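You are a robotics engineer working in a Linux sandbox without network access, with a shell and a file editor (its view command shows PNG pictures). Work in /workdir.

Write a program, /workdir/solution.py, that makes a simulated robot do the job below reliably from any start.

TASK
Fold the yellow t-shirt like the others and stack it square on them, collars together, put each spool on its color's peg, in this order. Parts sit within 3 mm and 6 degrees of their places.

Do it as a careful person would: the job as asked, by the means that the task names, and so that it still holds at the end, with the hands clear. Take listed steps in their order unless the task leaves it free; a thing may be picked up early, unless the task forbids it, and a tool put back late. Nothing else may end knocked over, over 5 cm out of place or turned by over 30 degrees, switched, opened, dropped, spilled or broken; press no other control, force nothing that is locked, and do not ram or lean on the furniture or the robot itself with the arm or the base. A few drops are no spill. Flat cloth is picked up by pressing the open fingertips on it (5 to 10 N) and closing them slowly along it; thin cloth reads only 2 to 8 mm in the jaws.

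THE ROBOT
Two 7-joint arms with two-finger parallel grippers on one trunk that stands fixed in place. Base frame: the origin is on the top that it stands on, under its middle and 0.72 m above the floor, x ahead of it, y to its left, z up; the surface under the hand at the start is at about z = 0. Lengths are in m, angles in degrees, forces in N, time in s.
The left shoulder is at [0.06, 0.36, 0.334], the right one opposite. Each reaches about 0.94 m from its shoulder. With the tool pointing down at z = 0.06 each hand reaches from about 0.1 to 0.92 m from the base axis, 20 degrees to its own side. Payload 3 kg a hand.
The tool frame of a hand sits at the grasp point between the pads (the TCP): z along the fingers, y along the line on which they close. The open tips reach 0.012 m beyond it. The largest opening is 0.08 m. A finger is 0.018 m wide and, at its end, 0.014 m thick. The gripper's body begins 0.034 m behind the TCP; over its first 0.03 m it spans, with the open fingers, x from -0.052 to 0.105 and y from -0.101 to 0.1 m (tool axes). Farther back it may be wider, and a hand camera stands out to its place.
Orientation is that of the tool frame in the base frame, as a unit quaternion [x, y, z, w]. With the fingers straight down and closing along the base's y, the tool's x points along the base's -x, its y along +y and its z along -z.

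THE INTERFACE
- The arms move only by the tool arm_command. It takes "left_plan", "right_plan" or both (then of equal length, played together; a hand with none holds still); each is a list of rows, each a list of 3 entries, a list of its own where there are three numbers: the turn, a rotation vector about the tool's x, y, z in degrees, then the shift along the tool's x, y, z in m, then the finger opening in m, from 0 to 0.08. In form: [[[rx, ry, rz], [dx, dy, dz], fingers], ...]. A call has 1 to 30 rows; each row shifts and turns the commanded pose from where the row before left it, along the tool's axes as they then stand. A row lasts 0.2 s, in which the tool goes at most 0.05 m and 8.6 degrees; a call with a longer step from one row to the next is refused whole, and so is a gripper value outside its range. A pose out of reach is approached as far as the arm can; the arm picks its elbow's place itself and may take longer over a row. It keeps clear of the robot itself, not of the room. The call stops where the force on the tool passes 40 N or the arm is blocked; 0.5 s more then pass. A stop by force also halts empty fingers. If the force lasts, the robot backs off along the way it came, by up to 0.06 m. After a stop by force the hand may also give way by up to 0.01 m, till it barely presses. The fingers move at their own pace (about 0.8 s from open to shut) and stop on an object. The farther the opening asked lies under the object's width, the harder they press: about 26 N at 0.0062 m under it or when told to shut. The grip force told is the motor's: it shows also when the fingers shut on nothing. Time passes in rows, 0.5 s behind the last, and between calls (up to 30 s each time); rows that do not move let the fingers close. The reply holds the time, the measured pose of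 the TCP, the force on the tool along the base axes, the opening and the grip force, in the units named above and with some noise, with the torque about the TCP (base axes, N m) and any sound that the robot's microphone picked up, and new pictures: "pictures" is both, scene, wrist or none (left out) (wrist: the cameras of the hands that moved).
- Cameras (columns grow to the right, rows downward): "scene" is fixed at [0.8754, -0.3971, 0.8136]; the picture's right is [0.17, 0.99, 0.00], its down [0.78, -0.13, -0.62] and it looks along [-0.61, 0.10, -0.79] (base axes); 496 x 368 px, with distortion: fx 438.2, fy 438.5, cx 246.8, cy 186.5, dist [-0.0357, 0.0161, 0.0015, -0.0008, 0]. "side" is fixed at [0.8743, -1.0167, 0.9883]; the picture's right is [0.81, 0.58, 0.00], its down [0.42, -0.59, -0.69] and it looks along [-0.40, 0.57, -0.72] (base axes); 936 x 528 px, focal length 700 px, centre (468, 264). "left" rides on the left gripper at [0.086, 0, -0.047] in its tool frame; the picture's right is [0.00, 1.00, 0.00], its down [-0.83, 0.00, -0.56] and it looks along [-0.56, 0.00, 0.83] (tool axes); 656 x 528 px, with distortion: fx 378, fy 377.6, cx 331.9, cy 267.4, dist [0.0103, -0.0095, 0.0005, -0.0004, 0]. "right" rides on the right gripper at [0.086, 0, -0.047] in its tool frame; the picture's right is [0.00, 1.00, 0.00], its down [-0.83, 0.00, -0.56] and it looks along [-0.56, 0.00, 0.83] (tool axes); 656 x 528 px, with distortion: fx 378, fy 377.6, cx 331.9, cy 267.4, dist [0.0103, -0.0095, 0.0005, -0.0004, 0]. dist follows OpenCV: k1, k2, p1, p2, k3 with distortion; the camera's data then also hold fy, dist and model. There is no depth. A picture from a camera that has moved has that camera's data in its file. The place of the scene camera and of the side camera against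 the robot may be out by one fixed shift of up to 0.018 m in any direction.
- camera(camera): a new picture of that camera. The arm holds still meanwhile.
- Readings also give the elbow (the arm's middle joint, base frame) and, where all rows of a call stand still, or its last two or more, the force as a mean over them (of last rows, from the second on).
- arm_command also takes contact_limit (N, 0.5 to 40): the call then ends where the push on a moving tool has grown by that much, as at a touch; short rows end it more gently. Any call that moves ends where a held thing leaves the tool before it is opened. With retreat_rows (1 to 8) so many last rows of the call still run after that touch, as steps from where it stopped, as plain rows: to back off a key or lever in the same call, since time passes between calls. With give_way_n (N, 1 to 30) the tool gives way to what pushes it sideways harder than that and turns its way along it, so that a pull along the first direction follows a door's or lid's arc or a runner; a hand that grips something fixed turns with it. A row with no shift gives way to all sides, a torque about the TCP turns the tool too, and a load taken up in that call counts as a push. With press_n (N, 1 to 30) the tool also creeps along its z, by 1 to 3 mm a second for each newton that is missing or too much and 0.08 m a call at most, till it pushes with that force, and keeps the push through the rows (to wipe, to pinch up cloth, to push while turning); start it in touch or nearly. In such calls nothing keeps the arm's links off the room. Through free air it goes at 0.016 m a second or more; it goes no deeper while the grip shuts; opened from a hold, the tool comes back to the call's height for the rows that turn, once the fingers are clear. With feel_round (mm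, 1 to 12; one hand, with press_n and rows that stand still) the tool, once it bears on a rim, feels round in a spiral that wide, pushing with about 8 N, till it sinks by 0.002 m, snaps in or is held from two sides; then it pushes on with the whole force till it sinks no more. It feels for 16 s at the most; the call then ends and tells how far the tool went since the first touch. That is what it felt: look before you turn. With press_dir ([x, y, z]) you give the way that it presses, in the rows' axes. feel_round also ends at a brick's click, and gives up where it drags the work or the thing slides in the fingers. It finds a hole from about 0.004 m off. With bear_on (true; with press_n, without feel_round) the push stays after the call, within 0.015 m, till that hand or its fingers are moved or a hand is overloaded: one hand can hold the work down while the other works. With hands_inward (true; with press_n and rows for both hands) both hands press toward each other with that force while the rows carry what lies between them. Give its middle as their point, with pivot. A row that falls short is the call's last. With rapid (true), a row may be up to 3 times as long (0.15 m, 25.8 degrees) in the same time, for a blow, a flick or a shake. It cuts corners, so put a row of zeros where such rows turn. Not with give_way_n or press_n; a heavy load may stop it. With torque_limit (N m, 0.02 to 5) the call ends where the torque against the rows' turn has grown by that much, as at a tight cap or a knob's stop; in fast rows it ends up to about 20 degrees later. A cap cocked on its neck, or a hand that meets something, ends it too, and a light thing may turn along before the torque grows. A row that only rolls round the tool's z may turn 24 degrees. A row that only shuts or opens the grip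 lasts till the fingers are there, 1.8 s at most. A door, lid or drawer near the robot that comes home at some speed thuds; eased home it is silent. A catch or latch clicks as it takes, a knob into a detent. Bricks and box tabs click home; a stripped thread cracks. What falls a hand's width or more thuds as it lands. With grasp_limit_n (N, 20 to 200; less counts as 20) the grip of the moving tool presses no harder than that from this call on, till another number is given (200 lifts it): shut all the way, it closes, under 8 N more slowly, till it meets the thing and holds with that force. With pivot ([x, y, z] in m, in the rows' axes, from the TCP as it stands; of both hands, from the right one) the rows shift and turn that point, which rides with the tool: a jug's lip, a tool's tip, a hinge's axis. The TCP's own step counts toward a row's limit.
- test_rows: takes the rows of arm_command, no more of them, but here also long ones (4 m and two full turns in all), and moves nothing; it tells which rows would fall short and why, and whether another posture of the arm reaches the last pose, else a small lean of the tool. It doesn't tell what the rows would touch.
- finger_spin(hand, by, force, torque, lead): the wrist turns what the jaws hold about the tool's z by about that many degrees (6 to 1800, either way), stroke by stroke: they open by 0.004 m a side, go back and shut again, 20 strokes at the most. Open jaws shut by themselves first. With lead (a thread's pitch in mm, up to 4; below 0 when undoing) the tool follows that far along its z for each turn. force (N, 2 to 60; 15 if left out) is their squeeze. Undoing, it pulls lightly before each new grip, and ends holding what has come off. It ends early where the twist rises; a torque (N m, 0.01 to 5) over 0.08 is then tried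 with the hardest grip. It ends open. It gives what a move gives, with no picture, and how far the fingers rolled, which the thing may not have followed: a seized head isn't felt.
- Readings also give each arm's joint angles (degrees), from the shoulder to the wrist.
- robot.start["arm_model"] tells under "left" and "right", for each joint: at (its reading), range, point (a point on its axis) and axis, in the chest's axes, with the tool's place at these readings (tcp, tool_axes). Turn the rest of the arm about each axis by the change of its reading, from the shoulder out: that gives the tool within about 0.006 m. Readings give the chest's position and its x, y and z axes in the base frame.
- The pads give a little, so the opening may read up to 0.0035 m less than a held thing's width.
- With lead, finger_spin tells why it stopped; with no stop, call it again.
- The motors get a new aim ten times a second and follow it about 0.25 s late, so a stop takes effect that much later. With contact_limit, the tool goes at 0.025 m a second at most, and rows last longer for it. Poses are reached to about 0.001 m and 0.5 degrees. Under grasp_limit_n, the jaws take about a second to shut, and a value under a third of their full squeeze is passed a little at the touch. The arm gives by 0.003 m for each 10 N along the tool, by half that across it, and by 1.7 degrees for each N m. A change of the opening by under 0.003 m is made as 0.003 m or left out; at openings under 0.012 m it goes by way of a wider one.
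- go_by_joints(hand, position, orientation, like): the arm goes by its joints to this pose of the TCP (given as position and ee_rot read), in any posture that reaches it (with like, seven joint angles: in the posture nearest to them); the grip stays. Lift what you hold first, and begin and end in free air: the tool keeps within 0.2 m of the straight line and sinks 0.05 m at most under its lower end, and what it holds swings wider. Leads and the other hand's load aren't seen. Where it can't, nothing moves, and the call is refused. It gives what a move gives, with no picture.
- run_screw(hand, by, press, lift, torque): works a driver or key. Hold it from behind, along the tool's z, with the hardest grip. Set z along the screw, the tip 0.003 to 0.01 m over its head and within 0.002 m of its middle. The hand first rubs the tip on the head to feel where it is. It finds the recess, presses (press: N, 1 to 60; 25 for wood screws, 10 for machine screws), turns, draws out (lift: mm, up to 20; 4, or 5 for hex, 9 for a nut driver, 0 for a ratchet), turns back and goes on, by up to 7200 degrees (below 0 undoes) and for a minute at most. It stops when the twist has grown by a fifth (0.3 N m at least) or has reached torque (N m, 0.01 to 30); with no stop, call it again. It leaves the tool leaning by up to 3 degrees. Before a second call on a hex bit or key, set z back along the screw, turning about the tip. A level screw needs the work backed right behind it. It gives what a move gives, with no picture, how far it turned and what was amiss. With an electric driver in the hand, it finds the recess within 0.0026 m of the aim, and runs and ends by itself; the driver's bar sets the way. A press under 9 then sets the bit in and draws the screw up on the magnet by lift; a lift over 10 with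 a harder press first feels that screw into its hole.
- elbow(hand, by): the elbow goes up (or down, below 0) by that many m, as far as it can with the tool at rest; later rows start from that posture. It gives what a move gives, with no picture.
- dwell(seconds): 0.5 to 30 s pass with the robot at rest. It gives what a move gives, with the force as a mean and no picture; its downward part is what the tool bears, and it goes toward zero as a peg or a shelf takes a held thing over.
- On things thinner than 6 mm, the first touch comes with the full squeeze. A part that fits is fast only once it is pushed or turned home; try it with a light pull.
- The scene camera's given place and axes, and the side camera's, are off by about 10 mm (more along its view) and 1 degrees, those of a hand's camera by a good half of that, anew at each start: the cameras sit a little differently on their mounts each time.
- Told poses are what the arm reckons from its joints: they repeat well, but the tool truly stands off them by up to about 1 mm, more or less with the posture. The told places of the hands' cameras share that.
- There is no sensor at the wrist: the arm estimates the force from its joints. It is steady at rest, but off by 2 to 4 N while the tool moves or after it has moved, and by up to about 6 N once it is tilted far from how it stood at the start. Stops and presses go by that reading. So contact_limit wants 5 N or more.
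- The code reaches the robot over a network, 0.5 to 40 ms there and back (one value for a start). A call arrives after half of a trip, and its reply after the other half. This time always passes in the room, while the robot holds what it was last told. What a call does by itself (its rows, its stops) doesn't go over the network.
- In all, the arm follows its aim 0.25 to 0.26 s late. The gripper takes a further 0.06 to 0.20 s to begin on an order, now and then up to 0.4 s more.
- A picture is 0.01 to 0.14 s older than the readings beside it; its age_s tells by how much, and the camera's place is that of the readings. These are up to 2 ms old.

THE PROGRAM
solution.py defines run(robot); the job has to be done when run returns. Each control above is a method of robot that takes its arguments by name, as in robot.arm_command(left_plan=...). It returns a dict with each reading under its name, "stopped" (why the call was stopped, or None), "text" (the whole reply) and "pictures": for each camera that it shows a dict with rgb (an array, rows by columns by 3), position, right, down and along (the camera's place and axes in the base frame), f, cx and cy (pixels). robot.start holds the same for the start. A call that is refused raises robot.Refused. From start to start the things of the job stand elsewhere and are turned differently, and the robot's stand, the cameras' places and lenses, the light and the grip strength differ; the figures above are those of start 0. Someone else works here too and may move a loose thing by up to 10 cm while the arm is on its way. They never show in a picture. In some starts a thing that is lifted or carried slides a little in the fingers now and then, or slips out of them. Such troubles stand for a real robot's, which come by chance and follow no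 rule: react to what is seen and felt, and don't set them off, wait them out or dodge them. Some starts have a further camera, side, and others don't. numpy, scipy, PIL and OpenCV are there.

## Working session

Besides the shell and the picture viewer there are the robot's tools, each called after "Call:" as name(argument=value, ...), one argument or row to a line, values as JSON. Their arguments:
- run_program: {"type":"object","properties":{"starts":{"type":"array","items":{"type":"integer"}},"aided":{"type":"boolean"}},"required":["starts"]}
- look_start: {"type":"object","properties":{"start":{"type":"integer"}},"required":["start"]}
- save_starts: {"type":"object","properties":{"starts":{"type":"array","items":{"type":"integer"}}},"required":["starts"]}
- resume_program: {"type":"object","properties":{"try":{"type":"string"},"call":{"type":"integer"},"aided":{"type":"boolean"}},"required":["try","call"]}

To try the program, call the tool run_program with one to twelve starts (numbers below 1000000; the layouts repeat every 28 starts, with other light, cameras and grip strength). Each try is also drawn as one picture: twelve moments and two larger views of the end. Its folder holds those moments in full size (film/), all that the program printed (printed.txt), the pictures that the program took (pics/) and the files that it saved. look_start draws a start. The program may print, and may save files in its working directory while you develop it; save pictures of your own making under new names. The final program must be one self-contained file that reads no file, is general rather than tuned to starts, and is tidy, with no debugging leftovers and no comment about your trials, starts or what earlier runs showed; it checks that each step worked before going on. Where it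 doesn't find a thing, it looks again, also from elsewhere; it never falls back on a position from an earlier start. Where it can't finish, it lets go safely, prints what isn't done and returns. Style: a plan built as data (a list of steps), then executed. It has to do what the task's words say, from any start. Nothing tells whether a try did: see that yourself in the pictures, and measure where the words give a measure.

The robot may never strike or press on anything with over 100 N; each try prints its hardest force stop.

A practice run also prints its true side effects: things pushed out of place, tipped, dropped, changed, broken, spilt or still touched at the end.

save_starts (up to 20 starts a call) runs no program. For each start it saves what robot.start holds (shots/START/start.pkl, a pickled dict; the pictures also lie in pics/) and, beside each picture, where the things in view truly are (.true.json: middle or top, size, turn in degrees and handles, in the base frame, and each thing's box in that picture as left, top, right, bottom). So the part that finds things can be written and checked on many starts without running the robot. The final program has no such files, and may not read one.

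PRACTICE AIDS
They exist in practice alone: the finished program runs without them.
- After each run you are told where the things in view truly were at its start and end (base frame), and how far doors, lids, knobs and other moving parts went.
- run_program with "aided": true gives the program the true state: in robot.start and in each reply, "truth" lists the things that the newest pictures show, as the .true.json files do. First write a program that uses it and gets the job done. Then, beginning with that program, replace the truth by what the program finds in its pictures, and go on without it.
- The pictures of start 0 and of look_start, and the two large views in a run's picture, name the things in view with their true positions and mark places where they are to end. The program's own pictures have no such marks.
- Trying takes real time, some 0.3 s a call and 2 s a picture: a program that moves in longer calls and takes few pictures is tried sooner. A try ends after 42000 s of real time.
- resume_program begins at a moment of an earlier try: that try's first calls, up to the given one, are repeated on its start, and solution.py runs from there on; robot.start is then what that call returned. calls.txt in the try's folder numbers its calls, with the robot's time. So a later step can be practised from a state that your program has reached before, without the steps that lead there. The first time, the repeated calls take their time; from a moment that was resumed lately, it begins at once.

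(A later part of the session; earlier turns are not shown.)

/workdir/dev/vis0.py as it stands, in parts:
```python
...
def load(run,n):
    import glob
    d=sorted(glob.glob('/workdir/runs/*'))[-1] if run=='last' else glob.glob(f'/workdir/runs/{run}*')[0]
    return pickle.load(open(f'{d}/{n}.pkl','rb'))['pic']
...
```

```bash
cd /workdir/dev; cat p5_fold.py; cat e7.py dbg.py common.py
```

```text
# ---------------------------------------------------------------- folding

REST = {"left": Pose(np.array([0.45, 0.30, 0.30]), down(0, 20), FULL_OPENING),
        "right": Pose(np.array([0.47, -0.50, 0.30]), down(0, 20), FULL_OPENING)}
SIDES = {"left": 1, "right": -1}
PRESS = 7.0                 # N on the cloth while it is pinched up
BITE = 0.028                # how much of an edge goes into the jaws
LANDING_HEIGHT = 0.04       # a fold is let go this high, so that the hand's body stays over the spools
STRIP_SHIFT = 0.045         # the strip is made this far left of the shirt's middle, away from the spools
NEAR_PITCH = {"left": 12.0, "right": 0.0}       # the left hand works at the collar, close to its own shoulder


@dataclass
class Job:
    """What is known of the scene."""
    rig: Rig
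    middle: np.ndarray = None
    shirt: Shirt = None
    pile: Pile = None
    outline: Outline = None

    def cloth(self):
        """The yellow shirt's outline on the table; it is looked at anew after each touch."""
        if self.outline is None:
            self.rig.move({"right": [REST["right"]]})
            self.outline = self.rig.search("left", lookouts(self.middle, 0.53),
                                           lambda view: yellow_outline(view, self.middle).whole())
        return self.outline

    def half_strip(self):
        return self.pile.width / 2 + K['half']


def locate_shirt(job):
    ahead = np.array([0.365, -0.08, 0.0])
    job.rig.move({"right": [REST["right"]]})
    job.middle = job.rig.search("left", lookouts(ahead, 0.53), lambda view: yellow_outline(view, ahead).centre)


def learn_mount(job, hand):
    """Work out how the hand's camera sits on its mount, from views of the spread shirt."""
    rig, spot = job.rig, job.middle + [0.035, 0, 0]
    rig.move({other: [REST[other]] for other in HANDS if other != hand})
    views = []
    for yaw, pitch, away in ((0, 25, 0.45), (35, 20, 0.27), (0, 0, 0.24), (-80, 15, 0.25)):
        rig.attempt({hand: [aimed_at(spot, away, down(yaw * SIDES[hand], pitch))]})
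        views.append(rig.look(hand))
    mount, misfit = fit_mount(views, spot, CLOTH_HEIGHT)
    rig.move({hand: [REST[hand]]})
    if misfit > 0.0006:
        raise StepFailed("the views of the shirt do not agree")
    rig.mounts[hand] = mount


def measure_pile(job):
    rig, beside = job.rig, job.middle + [0.03, 0.38, 0]
    centre = rig.search("left", lookouts(beside, 0.45), lambda view: pile_outline(view, beside, 0.04).centre)
    first = rig.look("left")
    job.pile = rig.search("left", lookouts(centre - [0, 0.04, 0], 0.38),
                          lambda view: find_pile(view, centre, level_of(first, view, centre)))


def measure_shirt(job):
    job.shirt = job.rig.search("left", lookouts(job.middle, 0.53), lambda view: find_shirt(view, job.middle))
    job.middle = job.shirt.frame.point(job.shirt.length / 2, 0)


def check_hold(rig, hands):
    empty = [hand for hand in hands if rig.pose(hand).opening < 0.001]
    if empty:
        raise StepFailed(f"the {empty[0]} hand has no cloth")


def pinch(job, holds, slide):
    """Press the open fingertips on the cloth at the holds and shut them, sliding by that much meanwhile."""
    rig, job.outline = job.rig, None
    rig.move({hand: [replace(hold, position=hold.position + 0.07 * UP), hold] for hand, hold in holds.items()})
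    rig.move({hand: [Pose()] * 5 for hand in holds}, press_n=PRESS)
    shares = np.linspace(0, 1, 6)[1:]
    rig.attempt({hand: [rig.shifted(hand, share * slide + 1e-5 * UP, hold.opening + share * (0.012 - hold.opening))
                        for share in shares] for hand, hold in holds.items()}, press_n=PRESS)
    rig.move({hand: [rig.shifted(hand, 0.003 * UP), Pose(opening=0.0), Pose(), Pose()] for hand in holds})
    check_hold(rig, holds)


def pinch_left_edge(job, edges):
    """Pinch the shirt's left edge at each hand's (s, t); returns the t at which each hand then holds it."""
    frame, opening, holds, held = job.shirt.frame, 0.042, {}, {}
    for hand, (s, t) in edges.items():
        off_pile = np.abs(job.pile.frame.local(frame.point(s, t))) - [job.pile.length / 2, job.pile.width / 2]
        room = np.linalg.norm(np.maximum(off_pile, 0)) - 0.032
        held[hand] = t + min(opening - BITE, room) - opening
        holds[hand] = tip_at(frame.point(s, held[hand] + opening / 2, 0.007), down(frame.angle, NEAR_PITCH[hand]), opening)
    pinch(job, holds, -(opening - 0.012) / 2 * heading(frame.angle + 90))
    return {hand: frame.local(job.rig.pose(hand).position)[1] for hand in holds}


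@dataclass
class Swing:
    """One hand's part in a fold: it holds the cloth at s, that far from the fold's line at t."""
    s: float
    line: float
    radius: float


def swing_paths(frame, swings, stages):
    return {hand: [tip_at(frame.point(swing.s, swing.line + out * swing.radius, max(up * swing.radius, LANDING_HEIGHT)),
                          down(frame.angle, pitch[hand == "right"], roll)) for out, up, pitch, roll in stages]
            for hand, swing in swings.items()}


# The stages of a swing: way left of the line and height (both in radii), the left and right hand's pitch, and roll.
RISE = [(0.55, 0.6, (10, 6), 0), (0, 0.95, (5, 12), 0)]
DRAG = [(0.52, 0.85, (26, 0), 0), (0, 0.95, (18, 0), -12)]
FALL = [(-0.6, 0.6, (5, 12), 10), (-0.9, 0, (5, 12), 20)]


def release(rig, hands, onward):
    """Let the cloth go, and draw the fingers on and out from under it."""
    check_hold(rig, hands)
    rig.move({hand: [Pose(opening=0.03), rig.shifted(hand, onward + 0.01 * UP), rig.shifted(hand, onward + 0.07 * UP)]
              for hand in hands}, step=0.025)


def land(job, swings):
    """Bring the held edge down to the right of the fold's line, let it go and take the hands away."""
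    rig, frame = job.rig, job.shirt.frame
    rig.move(swing_paths(frame, swings, FALL), step=0.025)
    release(rig, swings, -0.035 * heading(frame.angle + 90))
    rig.move({hand: [Pose(at_height(rig.pose(hand).position, 0.15), down(0, 8))] for hand in swings})


def loose_edges(job):
    """Where the left edge still lies beyond the first fold's line: (s, t) by the hand that takes it."""
    shirt, outline = job.shirt, job.cloth()
    stations = {"left": shirt.sleeve_s + 0.022, "right": shirt.length - 0.023}
    edges = {hand: (s, outline.across(shirt.frame, s)[1]) for hand, s in stations.items()}
    return {hand: (s, t) for hand, (s, t) in edges.items() if t > job.half_strip() + 0.03}


def fold_side_in(job):
    edges = loose_edges(job)
    if edges:
        held, line = pinch_left_edge(job, edges), job.half_strip()
        swings = {hand: Swing(s, line, max(held[hand] - line, 0.02)) for hand, (s, _) in edges.items()}
        job.rig.move(swing_paths(job.shirt.frame, swings, RISE), step=0.025)
        check_hold(job.rig, swings)
        land(job, swings)
    if loose_edges(job):
        raise StepFailed("the left side is not folded in")


def right_edges(job, outlines):
    """The t of the right sleeve's tip (by the left hand's outline) and of the right side near the hem."""
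    shirt = job.shirt
    sleeve = shirt.frame.local(outlines["left"].edge)
    return {"left": sleeve[sleeve[:, 0] < shirt.length / 2, 1].min(),
            "right": outlines["right"].across(shirt.frame, shirt.length - 0.04)[0]}


def turn_over(job):
    """Lift the folded left edge, draw the shirt to the left and lay it face up on its right side."""
    rig, shirt, frame, outline = job.rig, job.shirt, job.shirt.frame, job.cloth()
    stations = {"left": 0.07, "right": shirt.length - 0.033}
    flaps = {"left": shirt.sleeve_reach - job.half_strip(), "right": shirt.half_width - job.half_strip()}
    before = right_edges(job, dict.fromkeys(HANDS, outline))
    held = pinch_left_edge(job, {hand: (s, outline.across(frame, s)[1]) for hand, s in stations.items()})
    swings = {hand: Swing(s, STRIP_SHIFT + job.half_strip(), held[hand] - before[hand] - flaps[hand])
              for hand, s in stations.items()}
    rig.move({hand: [rig.shifted(hand, 0.04 * UP)] + path for hand, path in swing_paths(frame, swings, DRAG).items()},
             step=0.03)
    check_hold(rig, HANDS)
    after = right_edges(job, {hand: yellow_outline(rig.look(hand), job.middle) for hand in HANDS})
    for hand, swing in swings.items():
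        swing.line = after[hand] + flaps[hand]
    land(job, swings)


def strip_frame(job):
    """The frame along the middle of the folded strip, from its collar end, and the strip's length."""
    outline, frame = job.cloth(), job.shirt.frame
    (collar, _), (hem, _) = outline.bounds(frame)
    near, far = (frame.point(s, np.mean(outline.across(frame, s))) for s in (collar + 0.05, hem - 0.04))
    frame = Frame(near, math.degrees(math.atan2(far[1] - near[1], far[0] - near[0])))
    (collar, _), (hem, _) = outline.bounds(frame)
    return Frame(frame.point(collar, 0), frame.angle), hem - collar


def crosswise(frame, hand, out, back=0.0):
    """The jaws close along the frame's heading; the wrist leans outward, and the fingers back toward the collar."""
    return down(frame.angle - 90 * SIDES[hand], -out, -back * SIDES[hand])


def laying_paths(job, spread, hang, back, right_out, right_back):
    """Paths that touch the hanging ends down at the pile's collar end and lay the fold at its other end."""
    pile = job.pile
    near, far, top = -pile.length / 2, pile.length / 2, pile.height
    stages = [(near + K['touch'], top + hang + 0.015, 0), (near + K['touch'] + K['run'], top + hang - K['sink'], 0),
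              (K['mid'][0], top + K['mid'][1] * hang, 0.5), (far - K['end'], top + K['low'], 1)]
    leans = {"left": (5, K['last']), "right": (right_out, right_back + K['last'])}
    return {hand: [tip_at(pile.frame.point(s, SIDES[hand] * spread, z),
                          crosswise(pile.frame, hand, out, back + share * (last - back))) for s, z, share in stages]
            for hand, (out, last) in leans.items()}


def stack(job):
    """Lift the strip by its middle and lay it, folded in half, on the pile."""
    rig = job.rig
    frame, length = strip_frame(job)
    hang, spread = length / 2 + 0.006, job.half_strip() - K['inset']
    rig.move({hand: [tip_at(frame.point(hang, side * 0.2, 0.17), crosswise(frame, hand, 8))] for hand, side in SIDES.items()})
    pinch(job, {hand: tip_at(frame.point(hang, side * spread, 0.012), crosswise(frame, hand, 8), 0.05)
                for hand, side in SIDES.items()}, np.zeros(3))
    rig.move({hand: [rig.shifted(hand, 0.03 * UP)] for hand in HANDS}, step=0.02)
    check_hold(rig, HANDS)
    rig.move({hand: [tip_at(frame.point(hang, side * spread, job.pile.height + hang + 0.015), crosswise(frame, hand, 10))]
              for hand, side in SIDES.items()}, step=0.03)
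    for back, right_lean in itertools.product(K['backs'], ((30, 0), (40, -15), (45, -30))):
        paths = laying_paths(job, spread, hang, back, *right_lean)
        onward = 0.02 * heading(job.pile.frame.angle)
        if rig.can_follow({hand: path + [Pose(path[-1].position + 1.5 * onward + 0.08 * UP)] for hand, path in paths.items()}):
            break
    else:
        raise StepFailed("the pile is out of reach")
    print("   lean", back, right_lean)  # DEV
    rig.move({hand: path[:1] for hand, path in paths.items()}, step=0.03)
    check_hold(rig, HANDS); shot(rig)  # DEV
    rig.move({hand: path[1:] for hand, path in paths.items()}, step=K['step'])
    release(rig, HANDS, onward)
    rig.move({hand: [tip_at(job.pile.frame.point(0.03, side * 0.18, 0.22), down(-45 * side, 0))] for hand, side in SIDES.items()})


def check_stack(job):
    pile = job.pile
    job.rig.move({"right": [REST["right"]]})
    outline = job.rig.search("left", lookouts(pile.frame.origin, 0.45),
                             lambda view: yellow_outline(view, pile.frame.origin, pile.height + 0.02, (0.5, 0.5)).whole())
    low, high = outline.bounds(pile.frame)
    half = np.array([pile.length, pile.width]) / 2
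    print("   packet", (low + half).round(3), (high - half).round(3), [np.round(outline.across(pile.frame, s), 3) for s in (-0.07, 0.07)])  # DEV
    if max(np.abs(low + half).max(), np.abs(high - half).max()) > 0.025:
        raise StepFailed("the folded shirt is not square on the pile")
K = dict(half=-0.004, touch=0.0, run=0.005, sink=0.025, mid=(-0.005, 0.55), end=0.02, low=0.025, last=0, inset=0.027, backs=(35, 50, 20), step=0.025)
VAR = {0: {}, 11: {}, 
       1: dict(backs=(0, 20, 35)), 5: dict(backs=(0, 20, 35), inset=0.016),
       2: dict(inset=0.016), 13: dict(inset=0.016, last=25),
       4: dict(touch=-0.025, run=0.03, sink=0.04, mid=(0.015, 0.45)), 18: dict(touch=-0.025, run=0.03, sink=0.04, mid=(0.015, 0.45), last=25),
       9: dict(step=0.049, mid=(0.01, 0.6)), 8: dict(step=0.049, mid=(0.01, 0.6), backs=(0, 20, 35)),
       3: dict(step=0.012, mid=(0.02, 0.72)), 25: dict(touch=0.01, run=-0.01, sink=0.06, mid=(-0.01, 0.35), last=25)}
def shot(rig):
    cam = "side" if "side" in rig.robot.start["pictures"] else "scene"
    cv2.imwrite("shot%d.png" % _n[0], rig.robot.camera(camera=cam)["pictures"][cam]["rgb"][..., ::-1])
def second(rig):
    rig.move({"left": [rig.shifted("left", np.array([0.0, -0.1, 0]))]}); rig.look("left")
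def run(robot):
    K.update(VAR[start_id(robot)])
    job = Job(Rig(robot))
    locate_shirt(job); learn_mount(job, "left"); measure_pile(job); measure_shirt(job)
    try:
        fold_side_in(job)
        turn_over(job)
        o = job.cloth(); f, L = strip_frame(job); second(job.rig)
        print("   strip", round(f.angle, 1), *[np.round(o.across(f, s), 3) for s in (0.05, 0.112, 0.41)])
        stack(job); check_stack(job)
    except StepFailed as e:
        print(e)
    second(job.rig)

import pickle
_look, _attempt, _n = Rig.look, Rig.attempt, [0]
def look(self, hand):
    v = _look(self, hand)
    pickle.dump(dict(pic=v.picture, hand=(v.hand.position, v.hand.rotation.as_quat(), v.hand.opening), mount=self.mounts[hand], clock=self.reply["clock"], truth=self.reply.get("truth")), open("v%03d%s.pkl" % (_n[0], hand[0]), "wb"))
    _n[0] += 1
    return v
def attempt(self, paths, step=0.045, **options):
    why = _attempt(self, paths, step, **options)
    with open("log.txt", "a") as f:
        f.write("t=%.1f v%d %s %s | " % (self.reply["clock"], _n[0], options, why) + " ".join("%s %s F=%s gap=%.4f g=%.0f" % (h[0], self.pose(h).position.round(4), np.round(self.reply[h + "_ft_force"], 1), self.pose(h).opening, self.reply[h + "_grip_force"]) for h in paths) + "\n")
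        if why: f.write(self.reply["text"] + "\n")
    if why and not options.get("contact_limit"): print("  ! t=%.0f" % self.reply["clock"], why[:90], [l[:170] for l in self.reply["text"].split("\n") if "out of reach" in l])
    return why
Rig.look, Rig.attempt = look, attempt
import pickle,glob,time,sys,os
for f in sorted(glob.glob('/workdir/dev/p[0-9]_*.py')): exec(open(f).read())
from vis0 import sheet
M=pickle.load(open('/workdir/dev/mounts.pkl','rb'))
S7=[0,2,3,4,9,11,13,18,22,25]
def raw(s,n,run='007'): return pickle.load(open(f'/workdir/runs/{run}_start{s}/{n}.pkl','rb'))
def view(s,n,h,run='007'):
    d=raw(s,n,run); l=d['last']
    return View(d['pic'],Pose(np.array(l[h+'_position']),Rotation.from_quat(l[h+'_ee_rot']),l[h+'_finger_gap']),M.get((s,h),np.zeros(6)))
def tr(s,n,key,run='007'): return [t for t in raw(s,n,run)['truth'] if key in t['name']]
def vload(f):
    d=pickle.load(open(f,'rb')); p,q,o=d['hand']
    v=View(d['pic'],Pose(p,Rotation.from_quat(q),o),d['mount']); v.truth=d['truth']; v.clock=d['clock']; return v
def vs(run,s): return [vload(f) for f in sorted(glob.glob(f'/workdir/runs/{run}_start{s}/v*.pkl'))]
def named(v,key): return [t for t in v.truth if key in t['name']]
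def heights(V,centre,size,zs,cell=0.001):
    sc=[]
    for z in zs:
        P=[Plan(v,centre,size,z,cell) for v in V]; W=[weave(p)*p.seen for p in P]
        n=0;t=0
        for i,j in itertools.combinations(range(len(V)),2):
            B=lambda x: cv2.GaussianBlur(x.astype(np.float32),(0,0),5)
            t=t+B(W[i]*W[j])/np.sqrt(B(W[i]**2)*B(W[j]**2)+1e-9)
        sc.append(t)
    return np.array(zs)[np.argmax(sc,0)]
def paint(h,lo,hi): return cv2.applyColorMap(np.clip((h-lo)/(hi-lo)*255,0,255).astype(np.uint8),cv2.COLORMAP_TURBO)[...,::-1]
```

View /workdir/start0/pics/000_side.png

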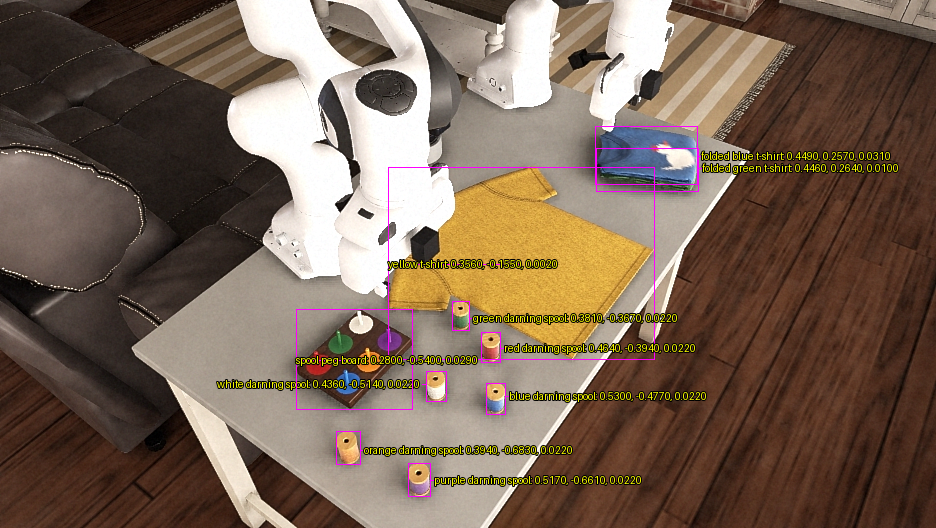

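```bash
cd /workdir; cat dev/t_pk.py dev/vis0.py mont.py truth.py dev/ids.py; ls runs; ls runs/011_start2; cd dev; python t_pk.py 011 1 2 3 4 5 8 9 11
```

```text
from common import *
run=sys.argv[1]; ims=[]
for s in map(int,sys.argv[2:]):
    V=vs(run,s); t=[named(v,'blue t-') for v in V if v.truth and named(v,'blue t-')][-1][0]
    F=Frame(np.array(t['centre']),t['yaw']-90)
    cand=[v for v in V if distance(v.position,F.origin)<0.06 and v.clock>100]
    v=cand[0]
    p=Plan(v,F.origin,(0.32,0.32),0.052,0.00065); im=p.rgb.copy()
    c=p.cells([F.point(a*0.1145,b*0.0945) for a,b in((1,1),(1,-1),(-1,-1),(-1,1))])
    cv2.polylines(im,[(c*16).astype(np.int32)],True,(255,0,0),1,cv2.LINE_AA,4)
    cv2.putText(im,str(s),(5,20),0,0.7,(255,255,255),2); ims.append(im)
    y=named(v,'yellow')
    if y: print(s,'top_z',y[0]['top_z'],'neck',F.local(np.array(y[0]['neck'])).round(3),'corners',F.local(np.array(y[0]['corners'])).round(3).tolist())
sheet(ims)
import numpy as np, cv2, pickle
def project(pic, P):
    d = np.asarray(P, float) - pic["position"]
    z = d @ pic["along"]; x = d @ pic["right"] / z; y = d @ pic["down"] / z
    if "dist" in pic:
        k1, k2, p1, p2, k3 = pic["dist"]; r2 = x * x + y * y
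        s = 1 + r2 * (k1 + r2 * (k2 + r2 * k3))
        x, y = x * s + 2 * p1 * x * y + p2 * (r2 + 2 * x * x), y * s + p1 * (r2 + 2 * y * y) + 2 * p2 * x * y
    return np.stack([pic["f"] * x + pic["cx"], pic.get("fy", pic["f"]) * y + pic["cy"]], -1)
def ortho(pic, x0, x1, y0, y1, z, res=0.001, grid=0.05):
    X, Y = np.meshgrid(np.arange(x0, x1, res), np.arange(y0, y1, res), indexing="ij")
    uv = project(pic, np.stack([X, Y, np.full_like(X, z)], -1)).astype(np.float32)
    im = cv2.remap(pic["rgb"], uv[..., 0], uv[..., 1], cv2.INTER_CUBIC)
    if grid:
        o=im.copy()
        for x in np.arange(np.ceil(x0 / grid) * grid, x1, grid):
            r = int(round((x - x0) / res)); cv2.line(o, (0, r), (im.shape[1], r), (0, 255, 255), 1); cv2.putText(im, "%.2f" % x, (2, r - 2), 0, 0.4, (255, 255, 255), 1)
        for y in np.arange(np.ceil(y0 / grid) * grid, y1, grid):
            c = int(round((y - y0) / res)); cv2.line(o, (c, 0), (c, im.shape[0]), (0, 255, 255), 1); cv2.putText(im, "%.2f" % y, (c + 2, 12), 0, 0.4, (255, 255, 255), 1)
        im=cv2.addWeighted(im,0.7,o,0.3,0)
    return im
def load(run,n):
    import glob
    d=sorted(glob.glob('/workdir/runs/*'))[-1] if run=='last' else glob.glob(f'/workdir/runs/{run}*')[0]
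    return pickle.load(open(f'{d}/{n}.pkl','rb'))['pic']
def sheet(ims,path='/workdir/pics/a.png',maxw=2000):
    w=max(i.shape[1] for i in ims);h=max(i.shape[0] for i in ims)
    c=min(len(ims),max(1,maxw//w)); r=-(-len(ims)//c)
    W=np.zeros((h*r,w*c,3),np.uint8)
    for i,im in enumerate(ims): W[(i//c)*h:(i//c)*h+im.shape[0],(i%c)*w:(i%c)*w+im.shape[1]]=im
    cv2.imwrite(path,W[...,::-1])
import sys,pickle,glob
from PIL import Image
import numpy as np
run=sys.argv[1]
if run=='last': run=sorted(glob.glob('/workdir/runs/*'))[-1]
else: run=glob.glob(f'/workdir/runs/{run}*')[0]
names=sys.argv[2:]
sc=1.0
if names[0].startswith('x'): sc=float(names.pop(0)[1:])
ims=[]
for n in names:
    flip=n.endswith('^'); n=n.rstrip('^')
    im=Image.open(f'{run}/{n}').convert('RGB') if n.endswith('png') or n.endswith('jpg') else Image.fromarray(pickle.load(open(f'{run}/{n}.pkl','rb'))['pic']['rgb'])
    if flip: im=im.rotate(180)
    ims.append(im.resize((int(im.width*sc),int(im.height*sc)),Image.LANCZOS))
w=max(i.width for i in ims);h=max(i.height for i in ims)
c=min(len(ims),max(1,2000//w)); r=-(-len(ims)//c)
W=Image.new('RGB',(w*c,h*r))
for i,im in enumerate(ims): W.paste(im,((i%c)*w,(i//c)*h))
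W.save('/workdir/pics/a.png')
import json,glob,sys
def truth(s):
    d={}
    for f in glob.glob(f'/workdir/shots/{s}/pics/*.true.json'):
        for t in json.load(open(f))['things']:
            d[t['name']]=t
    return d
if __name__=='__main__':
    import pickle
    for s in map(int,sys.argv[1:]):
        d=truth(s)
        st=pickle.load(open(f'/workdir/shots/{s}/start.pkl','rb'))
        print('---',s,list(st['pictures']),st['left_position'],st['right_position'],st['chest position'],st['pictures']['scene']['position'])
        for n,t in d.items():
            if 'corners' in t: print('  ',n,t['centre'],t['own_corners'],t['neck'])
            else: print('  ',n,t['centre'],t.get('size'),t.get('yaw'))
IDS = {0: [0.8754, -0.3971, 0.8136], 1: [1.2608, -0.1727, 0.9162], 2: [0.1766, -0.7699, 0.8107], 3: [0.9098, 0.1975, 0.5828], 4: [-0.1072, -0.7034, 0.6886], 5: [0.954, -0.5144, 0.6561], 6: [0.8395, -0.5632, 0.7182], 7: [1.0747, -0.5999, 0.9582], 8: [0.8104, -0.684, 0.687], 9: [0.8312, -0.6467, 0.7023], 10: [0.2524, -0.9256, 0.6238], 11: [0.6897, -0.6378, 0.8031], 12: [1.0555, -0.6178, 1.0279], 13: [-0.084, -0.6499, 0.8184], 14: [0.7542, -0.5781, 0.743], 15: [0.0676, -0.8642, 0.6389], 16: [0.3832, -0.9518, 0.8393], 17: [0.9836, -0.5067, 0.604], 18: [1.1012, -0.4706, 1.0684], 19: [0.7389, -1.1026, 0.9277], 20: [0.8604, -0.6408, 0.6847], 21: [1.0546, -0.3006, 0.6598], 22: [0.2824, 0.4397, 0.6527], 23: [0.8307, 0.1729, 0.5786], 24: [-0.0625, -0.8072, 0.5665], 25: [0.4055, 0.3877, 0.5868], 26: [0.2081, -1.153, 0.8645], 27: [0.9394, 0.076, 0.5936], 28: [0.947, -0.4392, 0.7646], 29: [0.9221, -0.7283, 1.0857], 30: [0.164, -0.8271, 0.7525], 31: [0.705, -0.6531, 0.7813]}
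def start_id(robot):
    p = robot.start["pictures"]["scene"]["position"]
    return min(IDS, key=lambda s: np.linalg.norm(np.array(IDS[s]) - p))
003_start1
004_start1
005_start0
005_start1
006_start1
006_start3
006_start4
006_start5
007_start0
007_start10
007_start11
007_start13
007_start17
007_start18
007_start2
007_start22
007_start25
007_start3
007_start4
007_start9
008_start1
009_start11
009_start13
009_start2
009_start4
010_start11
010_start13
010_start2
010_start4
011_start0
011_start1
011_start11
011_start13
011_start18
011_start2
011_start25
011_start3
011_start4
011_start5
011_start8
011_start9
calls.txt
film
film.png
log.txt
pics
printed.txt
shot15.png
solution.py
v000l.pkl
v001l.pkl
v002l.pkl
v003l.pkl
v004l.pkl
v005l.pkl
v006l.pkl
v007l.pkl
v008l.pkl
v009l.pkl
v010l.pkl
v011l.pkl
v012r.pkl
v013l.pkl
v014l.pkl
v015l.pkl
v016l.pkl
1 top_z 0.079 neck [-0.095 -0.006] corners [[-0.092, 0.105], [-0.077, -0.101], [0.109, -0.084], [0.108, 0.087]]
2 top_z 0.096 neck [-0.098  0.04 ] corners [[-0.091, 0.117], [-0.07, -0.104], [0.102, -0.08], [0.108, 0.091]]
3 top_z 0.084 neck [-0.081 -0.014] corners [[-0.079, 0.087], [-0.071, -0.092], [0.117, -0.081], [0.113, 0.085]]
4 top_z 0.076 neck [-0.092  0.01 ] corners [[-0.088, 0.114], [-0.084, -0.085], [0.114, -0.084], [0.108, 0.077]]
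5 top_z 0.078 neck [-0.101 -0.013] corners [[-0.098, 0.097], [-0.083, -0.106], [0.109, -0.077], [0.1, 0.086]]
8 top_z 0.079 neck [-0.1   0.03] corners [[-0.085, 0.118], [-0.1, -0.064], [0.1, -0.085], [0.102, 0.089]]
9 top_z 0.077 neck [-0.097  0.007] corners [[-0.088, 0.107], [-0.08, -0.098], [0.112, -0.077], [0.108, 0.083]]
11 top_z 0.078 neck [-0.098  0.004] corners [[-0.083, -0.098], [0.103, -0.082], [0.11, 0.077], [-0.096, 0.095]]
```

View /workdir/pics/a.png

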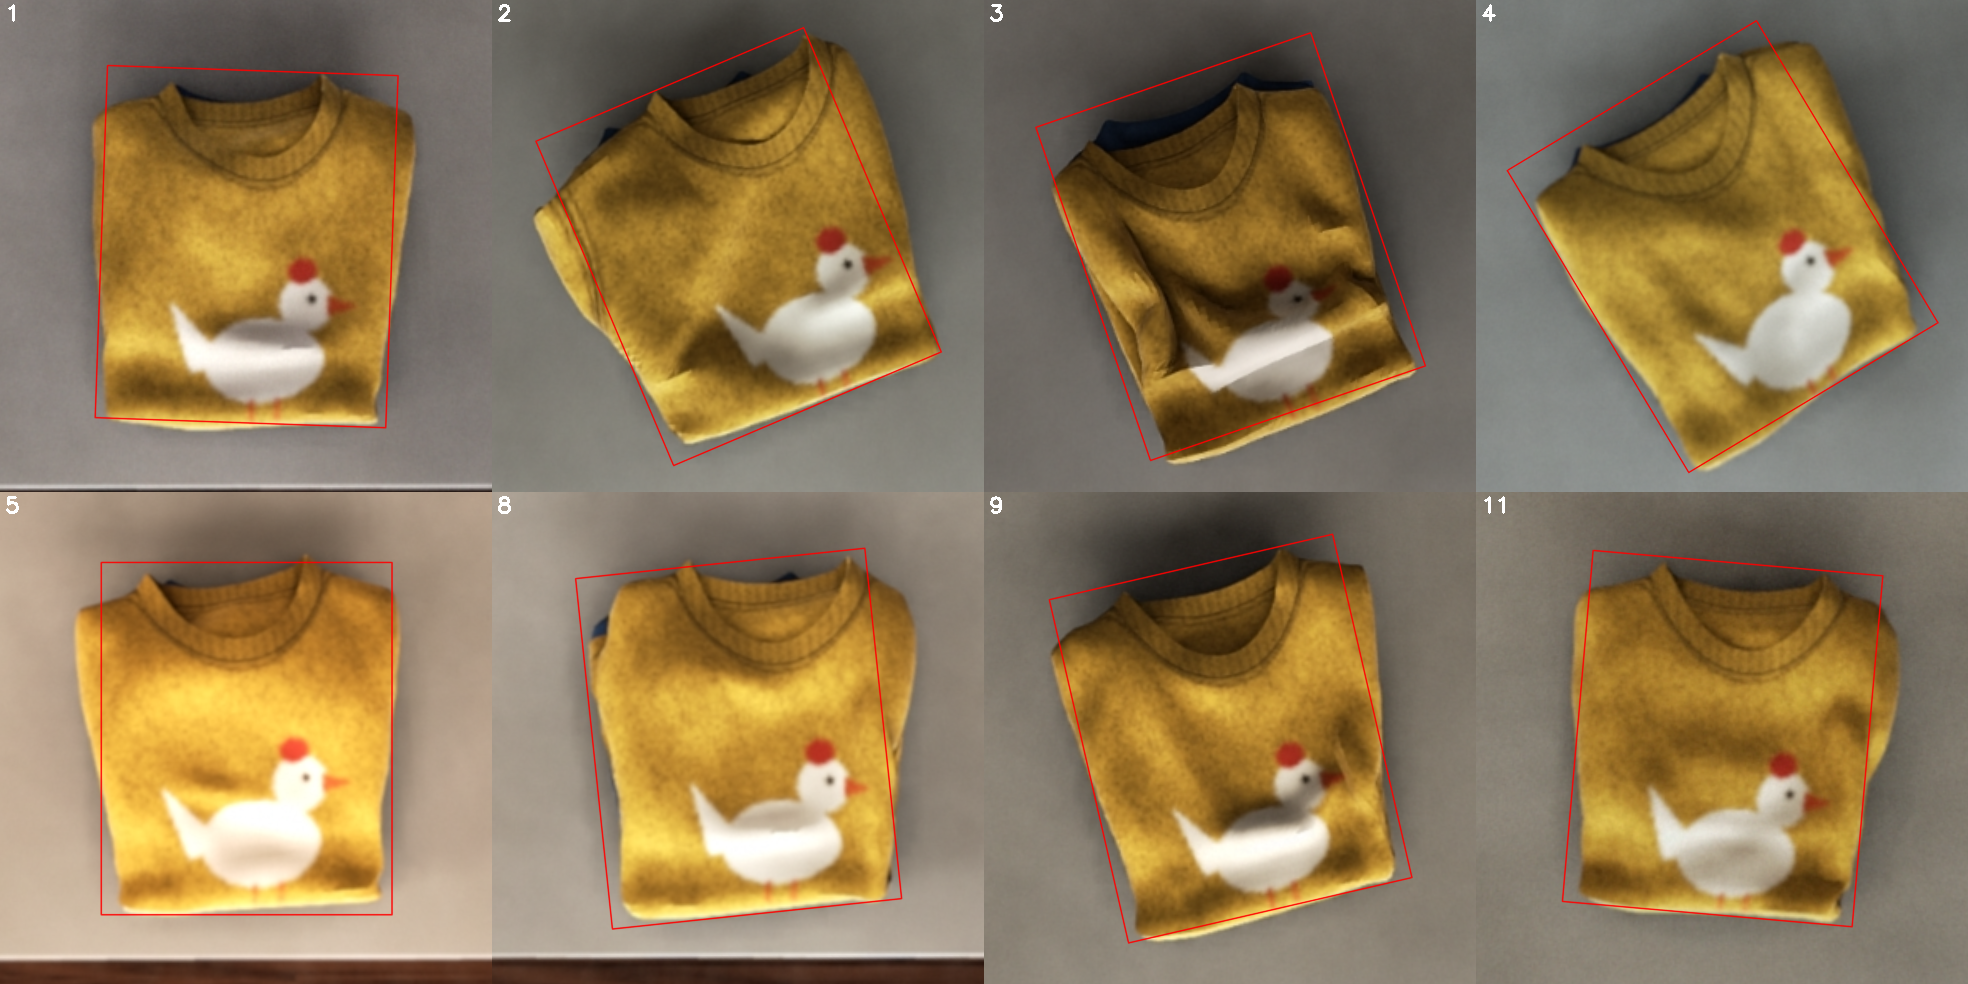

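```bash
cd /workdir; python - <<'E'
import json,glob
for f in sorted(glob.glob('shots/0/pics/*side.true.json')):
    d=json.load(open(f))
    for t in d['things']:
        print(t)
    print({k:v for k,v in d.items() if k!='things'})
E
cat runs/011_start2/printed.txt; cat runs/011_start2/calls.txt | cut -c1-150 | tail -40
```

```text
{'name': 'yellow t-shirt', 'centre': [0.356, -0.155, 0.002], 'corners': [[0.241, 0.097, 0.003], [0.241, -0.407, 0.003], [0.588, -0.321, 0.002], [0.587, 0.012, 0.002]], 'top_z': 0.008, 'own_corners': [[0.587, 0.012, 0.002], [0.588, -0.321, 0.002], [0.241, -0.407, 0.003], [0.241, 0.097, 0.003]], 'lies_open': 1.0, 'neck': [0.153, -0.155, 0.002], 'box': [388, 167, 654, 359]}
{'name': 'red darning spool', 'centre': [0.464, -0.394, 0.022], 'size': [0.031, 0.031, 0.044], 'yaw': 51.0, 'tilt': 0, 'foot_top_z': [0.0, 0.044], 'box': [481, 332, 500, 362]}
{'name': 'green darning spool', 'centre': [0.381, -0.367, 0.022], 'size': [0.031, 0.031, 0.044], 'yaw': 131.0, 'tilt': 0, 'foot_top_z': [0.0, 0.044], 'box': [452, 301, 469, 330]}
{'name': 'white darning spool', 'centre': [0.436, -0.514, 0.022], 'size': [0.031, 0.031, 0.044], 'yaw': 121.0, 'tilt': 0, 'foot_top_z': [0.0, 0.044], 'box': [426, 371, 446, 401]}
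{'name': 'blue darning spool', 'centre': [0.53, -0.477, 0.022], 'size': [0.031, 0.031, 0.044], 'yaw': -44.0, 'tilt': 0, 'foot_top_z': [0.0, 0.044], 'box': [486, 383, 505, 414]}
{'name': 'orange darning spool', 'centre': [0.394, -0.683, 0.022], 'size': [0.031, 0.031, 0.044], 'yaw': -78.0, 'tilt': 0, 'foot_top_z': [0.0, 0.044], 'box': [336, 431, 360, 464]}
{'name': 'purple darning spool', 'centre': [0.517, -0.661, 0.022], 'size': [0.031, 0.031, 0.044], 'yaw': -88.0, 'tilt': 0, 'foot_top_z': [0.0, 0.044], 'box': [408, 463, 430, 496]}
{'name': 'spool peg board', 'centre': [0.28, -0.54, 0.029], 'size': [0.164, 0.122, 0.057], 'yaw': 90.0, 'tilt': 0, 'foot_top_z': [0.0, 0.057], 'box': [296, 309, 412, 409]}
{'name': 'folded blue t-shirt', 'centre': [0.449, 0.257, 0.031], 'size': [0.189, 0.229, 0.021], 'yaw': 111.0, 'tilt': 0, 'foot_top_z': [0.021, 0.042], 'box': [595, 126, 697, 184]}
{'name': 'folded green t-shirt', 'centre': [0.446, 0.264, 0.01], 'size': [0.189, 0.229, 0.021], 'yaw': 109.0, 'tilt': 0, 'foot_top_z': [-0.002, 0.022], 'box': [596, 148, 698, 191]}
{'time_s': 0.0}
   strip 0.6 [-0.094  0.093] [-0.1    0.094] [-0.09  0.09]
   lean 35 (30, 0)
   packet [-0.003 -0.022] [0.005 0.026] [array([-0.112,  0.117]), array([-0.089,  0.097])]
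the folded shirt is not square on the pile
45 58.6 s camera
46 62.0 s arm_command
47 63.5 s arm_command
48 65.3 s arm_command
49 71.4 s arm_command
50 74.1 s arm_command
51 75.2 s dwell
52 75.2 s camera
53 76.3 s dwell
54 76.3 s camera
55 78.6 s arm_command
56 80.7 s arm_command
57 81.8 s arm_command
58 84.9 s arm_command
59 87.3 s arm_command
60 88.3 s dwell
61 88.3 s camera
62 89.7 s arm_command
63 90.7 s dwell
64 90.7 s camera
65 94.5 s arm_command
66 96.3 s arm_command
67 97.8 s arm_command
68 100.7 s arm_command
69 102.7 s arm_command
70 103.7 s arm_command
71 106.1 s arm_command
72 106.1 s test_rows
73 109.0 s arm_command
74 109.0 s camera
75 112.3 s arm_command
76 114.4 s arm_command
77 117.1 s arm_command
78 121.4 s arm_command
79 123.5 s arm_command
80 124.5 s dwell
81 124.5 s camera
82 125.8 s arm_command
83 126.9 s dwell
84 126.9 s camera
```

```bash
cd /workdir; python - <<'E'
import pickle
print([s for s in range(32) if 'side' in pickle.load(open(f'shots/{s}/start.pkl','rb'))['pictures']])
E
which gcc g++ cc; nproc; python -c "import numba" ; python -c "import mujoco"; cat runs/011_start2/log.txt | cut -c1-220 | tail -22; cat dev/dry.py; grep -h lean runs/011_*/printed.txt
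```

```text
[0, 1, 2, 3, 4, 5, 6, 7, 8, 9, 10, 11, 12, 13, 14, 15, 16, 17, 18, 19, 20, 21, 22, 23, 24, 25, 26, 27, 28, 29, 30, 31]
2
t=71.4 v11 {} None | l [ 0.2108 -0.0363  0.0187] F=[ 1.2 -0.7  1.2] gap=0.0046 g=27 r [ 0.5572 -0.0399  0.017 ] F=[ 0.5 -0.2  1.9] gap=0.0044 g=5
t=74.1 v11 {} None | l [0.2119 0.028  0.1532] F=[1.2 0.5 0.1] gap=0.0046 g=27 r [0.5556 0.0282 0.1487] F=[-0.6 -0.7 -1.3] gap=0.0042 g=4
t=78.6 v13 {} None | l [ 0.2104 -0.1267  0.0512] F=[0.8 0.6 1.1] gap=0.0044 g=27 r [ 0.5562 -0.1202  0.0521] F=[0.9 0.7 0.6] gap=0.0042 g=4
t=80.7 v13 {} None | l [ 0.2104 -0.1615  0.1209] F=[ 0.1  0.1 -0.4] gap=0.0304 g=0 r [ 0.5563 -0.1557  0.1221] F=[-0.2 -0.2  0.8] gap=0.0300 g=0
t=81.8 v13 {} None | l [ 0.2103 -0.1619  0.1501] F=[-0.1 -0.6  0.4] gap=0.0304 g=0 r [ 0.5564 -0.1557  0.1497] F=[ 0.8  0.4 -1.6] gap=0.0300 g=0
t=84.9 v13 {} None | r [ 0.4708 -0.4992  0.3   ] F=[0.5 1.3 1.5] gap=0.0800 g=0
t=87.3 v13 {} None | l [ 0.4208 -0.1038  0.4519] F=[-0.4 -1.3  0.1] gap=0.0796 g=0
t=89.7 v14 {} None | l [ 0.4208 -0.2044  0.4518] F=[-0.7 -0.2  1.2] gap=0.0796 g=0
t=94.5 v15 {} None | l [0.3735 0.1355 0.1813] F=[ 0.7 -0.1  0.7] gap=0.0796 g=0 r [ 0.3775 -0.2685  0.182 ] F=[ 1.3 -0.2 -0.5] gap=0.0800 g=0
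t=96.3 v15 {} None | l [0.3757 0.0058 0.0243] F=[ 0.2 -0.3  1.4] gap=0.0504 g=0 r [ 0.3766 -0.1387  0.0245] F=[-0.2 -1.  -0.2] gap=0.0500 g=0
t=97.8 v15 {'press_n': 7.0} None | l [0.3747 0.0051 0.0191] F=[0.2 0.  3.1] gap=0.0504 g=0 r [ 0.3766 -0.1381  0.0172] F=[0.7 0.5 3.6] gap=0.0498 g=0
t=100.7 v15 {'press_n': 7.0} None | l [0.3757 0.0042 0.0178] F=[-0.6  0.3  7.6] gap=0.0103 g=3 r [ 0.377  -0.1372  0.0165] F=[ 1.2 -0.1  7.6] gap=0.0107 g=3
t=102.7 v15 {} None | l [0.3749 0.0048 0.0185] F=[ 1.3 -0.6  2.7] gap=0.0076 g=20 r [ 0.3767 -0.1375  0.0175] F=[1.  0.  0.7] gap=0.0040 g=27
t=103.7 v15 {} None | l [0.3753 0.0051 0.0481] F=[ 1.2  0.7 -0.2] gap=0.0076 g=19 r [ 0.3758 -0.1374  0.0465] F=[ 0.9 -0.1  0. ] gap=0.0040 g=27
t=106.1 v15 {} None | l [0.3754 0.0057 0.2936] F=[ 1.  -0.9 -0.1] gap=0.0076 g=20 r [ 0.3771 -0.1392  0.2936] F=[ 2.4  0.1 -1.1] gap=0.0040 g=27
t=109.0 v15 {} None | l [0.3083 0.3089 0.2901] F=[ 0.1 -3.1  0.3] gap=0.0071 g=19 r [0.3666 0.1729 0.2906] F=[1.4 1.  1.1] gap=0.0038 g=27
t=112.3 v15 {} None | l [0.486  0.3875 0.0718] F=[-0.1 -1.6  2.1] gap=0.0069 g=18 r [0.5443 0.2475 0.0692] F=[-0.3  1.4  0.6] gap=0.0038 g=27
t=114.4 v15 {} None | l [0.504  0.3953 0.1424] F=[ 0.7 -0.9 -0.5] gap=0.0300 g=0 r [0.5626 0.2556 0.1389] F=[ 0.7 -1.  -1.5] gap=0.0296 g=0
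t=117.1 v15 {} None | l [0.3871 0.4617 0.2312] F=[ 1.2 -0.2  0. ] gap=0.0300 g=0 r [0.5309 0.131  0.2317] F=[-0.2 -0.9 -0.6] gap=0.0296 g=0
t=121.4 v15 {} None | r [ 0.4694 -0.4994  0.2967] F=[0.9 0.  0.9] gap=0.0798 g=0
t=123.5 v15 {} None | l [0.4886 0.2833 0.3714] F=[-0.7 -1.4 -0.3] gap=0.0798 g=0
t=125.8 v16 {} None | l [0.4891 0.1832 0.3714] F=[ 0.3 -0.1  1. ] gap=0.0798 g=0

# dry run: nothing is touched; the cloth's outlines are made up
_tip = tip_at
def tip_at(point, rotation, opening=None): return _tip(at_height(point, max(point[2], 0.03) + 0.0), rotation, opening)
def check_hold(rig, hands): pass
def pinch(job, holds, slide):
    job.rig.move({hand: [replace(hold, position=hold.position + 0.07 * UP), hold] for hand, hold in holds.items()})
    job.rig.move({hand: [job.rig.shifted(hand, slide, 0.0)] for hand in holds})
class Fake:
    def __init__(s, frame, pts):
        pts = np.array(pts + pts[:1]); k = np.linspace(0, len(pts) - 1, 6000)
        st = np.column_stack([np.interp(k, np.arange(len(pts)), pts[:, i]) for i in (0, 1)])
        s.edge = frame.point(st[:, :1], st[:, 1:])
    bounds, across = Outline.bounds, Outline.across
def run(robot):
    job = Job(Rig(robot)); rig = job.rig
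    locate_shirt(job); learn_mount(job, "left"); learn_mount(job, "right"); measure_pile(job); measure_shirt(job)
    f = job.shirt.frame
    def again(pts):
        job.outline = None; job.cloth(); job.outline = Fake(f, pts)
    try: fold_side_in(job)
    except StepFailed as e: print(e) if "folded" not in str(e) else 0
    again([(0, 0.093), (0.448, 0.093), (0.448, -0.165), (0.19, -0.165), (0.112, -0.258), (0, -0.05)])
    global yellow_outline
    real = yellow_outline
    d = 0.045 + 0.186 - 0.01
    yellow_outline = lambda *a: Fake(f, [(0, 0.3), (0.448, 0.3), (0.448, d - 0.165), (0.19, d - 0.165), (0.112, d - 0.258), (0, d - 0.05)])
    turn_over(job)
    yellow_outline = real
    again([(0, 0.128), (0.448, 0.128), (0.448, -0.058), (0, -0.058)])
    global laying_paths
    lp = laying_paths
    def laying_paths(job, *a):
        p = lp(job, *a)
        for h in p: p[h][-1].position[2] += 0.01
        return p
    stack(job)
    rig.move({"right": [REST["right"]]}); rig.move({"left": lookouts(job.pile.frame.origin + [0.02, 0, 0], 0.36)[:1]})
    print("done", rig.reply["clock"])
   lean 0 (30, 0)
   lean 35 (30, 0)
   lean 35 (30, 0)
   lean 35 (30, 0)
   lean 35 (40, -15)
   lean 0 (30, 0)
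   lean 0 (30, 0)
   lean 35 (30, 0)which: no gcc in (/usr/local/sbin:/usr/local/bin:/usr/sbin:/usr/bin:/sbin:/bin)
which: no g++ in (/usr/local/sbin:/usr/local/bin:/usr/sbin:/usr/bin:/sbin:/bin)
which: no cc in (/usr/local/sbin:/usr/local/bin:/usr/sbin:/usr/bin:/sbin:/bin)
Traceback (most recent call last):
  File "<string>", line 1, in <module>
    import numba
ModuleNotFoundError: No module named 'numba'
```

```bash
cd /workdir; python -c "import mujoco; print(mujoco.__version__)"; for d in runs/01[01]_*; do echo $d $(grep -B1 -A1 "press_n" $d/log.txt | grep -v press | grep "g=[1-9]" | grep -o "gap=0.00[0-9]* g=[0-9]*" | tr '\n' ' '); done
```

```text
3.10.0
runs/010_start11 gap=0.0021 g=3 gap=0.0044 g=20 gap=0.0038 g=20 gap=0.0036 g=20 gap=0.0076 g=13 gap=0.0076 g=12
runs/010_start13 gap=0.0025 g=6 gap=0.0043 g=12 gap=0.0040 g=14 gap=0.0037 g=8 gap=0.0063 g=24 gap=0.0065 g=27
runs/010_start2 gap=0.0021 g=5 gap=0.0038 g=27 gap=0.0044 g=27 gap=0.0036 g=27 gap=0.0069 g=18 gap=0.0067 g=15
runs/010_start4 gap=0.0032 g=4 gap=0.0042 g=21 gap=0.0046 g=20 gap=0.0039 g=21 gap=0.0068 g=21 gap=0.0061 g=22
runs/011_start0 gap=0.0030 g=3 gap=0.0049 g=7 gap=0.0047 g=7 gap=0.0034 g=26
runs/011_start1 gap=0.0021 g=24 gap=0.0039 g=24 gap=0.0037 g=24 gap=0.0042 g=7 gap=0.0067 g=14 gap=0.0073 g=16
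runs/011_start11 gap=0.0029 g=4 gap=0.0044 g=12 gap=0.0042 g=20 gap=0.0053 g=5 gap=0.0073 g=10 gap=0.0076 g=14
runs/011_start13 gap=0.0022 g=43 gap=0.0032 g=43 gap=0.0047 g=26 gap=0.0035 g=14
runs/011_start18 gap=0.0023 g=14 gap=0.0035 g=44 gap=0.0043 g=44 gap=0.0047 g=9
runs/011_start2 gap=0.0021 g=4 gap=0.0040 g=27 gap=0.0046 g=27 gap=0.0044 g=5 gap=0.0076 g=20 gap=0.0040 g=27
runs/011_start25 gap=0.0024 g=36 gap=0.0048 g=8 gap=0.0043 g=36 gap=0.0038 g=36
runs/011_start3 gap=0.0040 g=7 gap=0.0047 g=8 gap=0.0040 g=28 gap=0.0036 g=27 gap=0.0068 g=15 gap=0.0076 g=14
runs/011_start4 gap=0.0020 g=21 gap=0.0043 g=21 gap=0.0040 g=21 gap=0.0046 g=7 gap=0.0075 g=16 gap=0.0075 g=14
runs/011_start5 gap=0.0030 g=4 gap=0.0040 g=21 gap=0.0045 g=21 gap=0.0037 g=6 gap=0.0073 g=10 gap=0.0067 g=10
runs/011_start8 gap=0.0022 g=5 gap=0.0046 g=10 gap=0.0037 g=9 gap=0.0035 g=28 gap=0.0066 g=25 gap=0.0062 g=16
runs/011_start9 gap=0.0036 g=8 gap=0.0026 g=3 gap=0.0036 g=25 gap=0.0040 g=7
```

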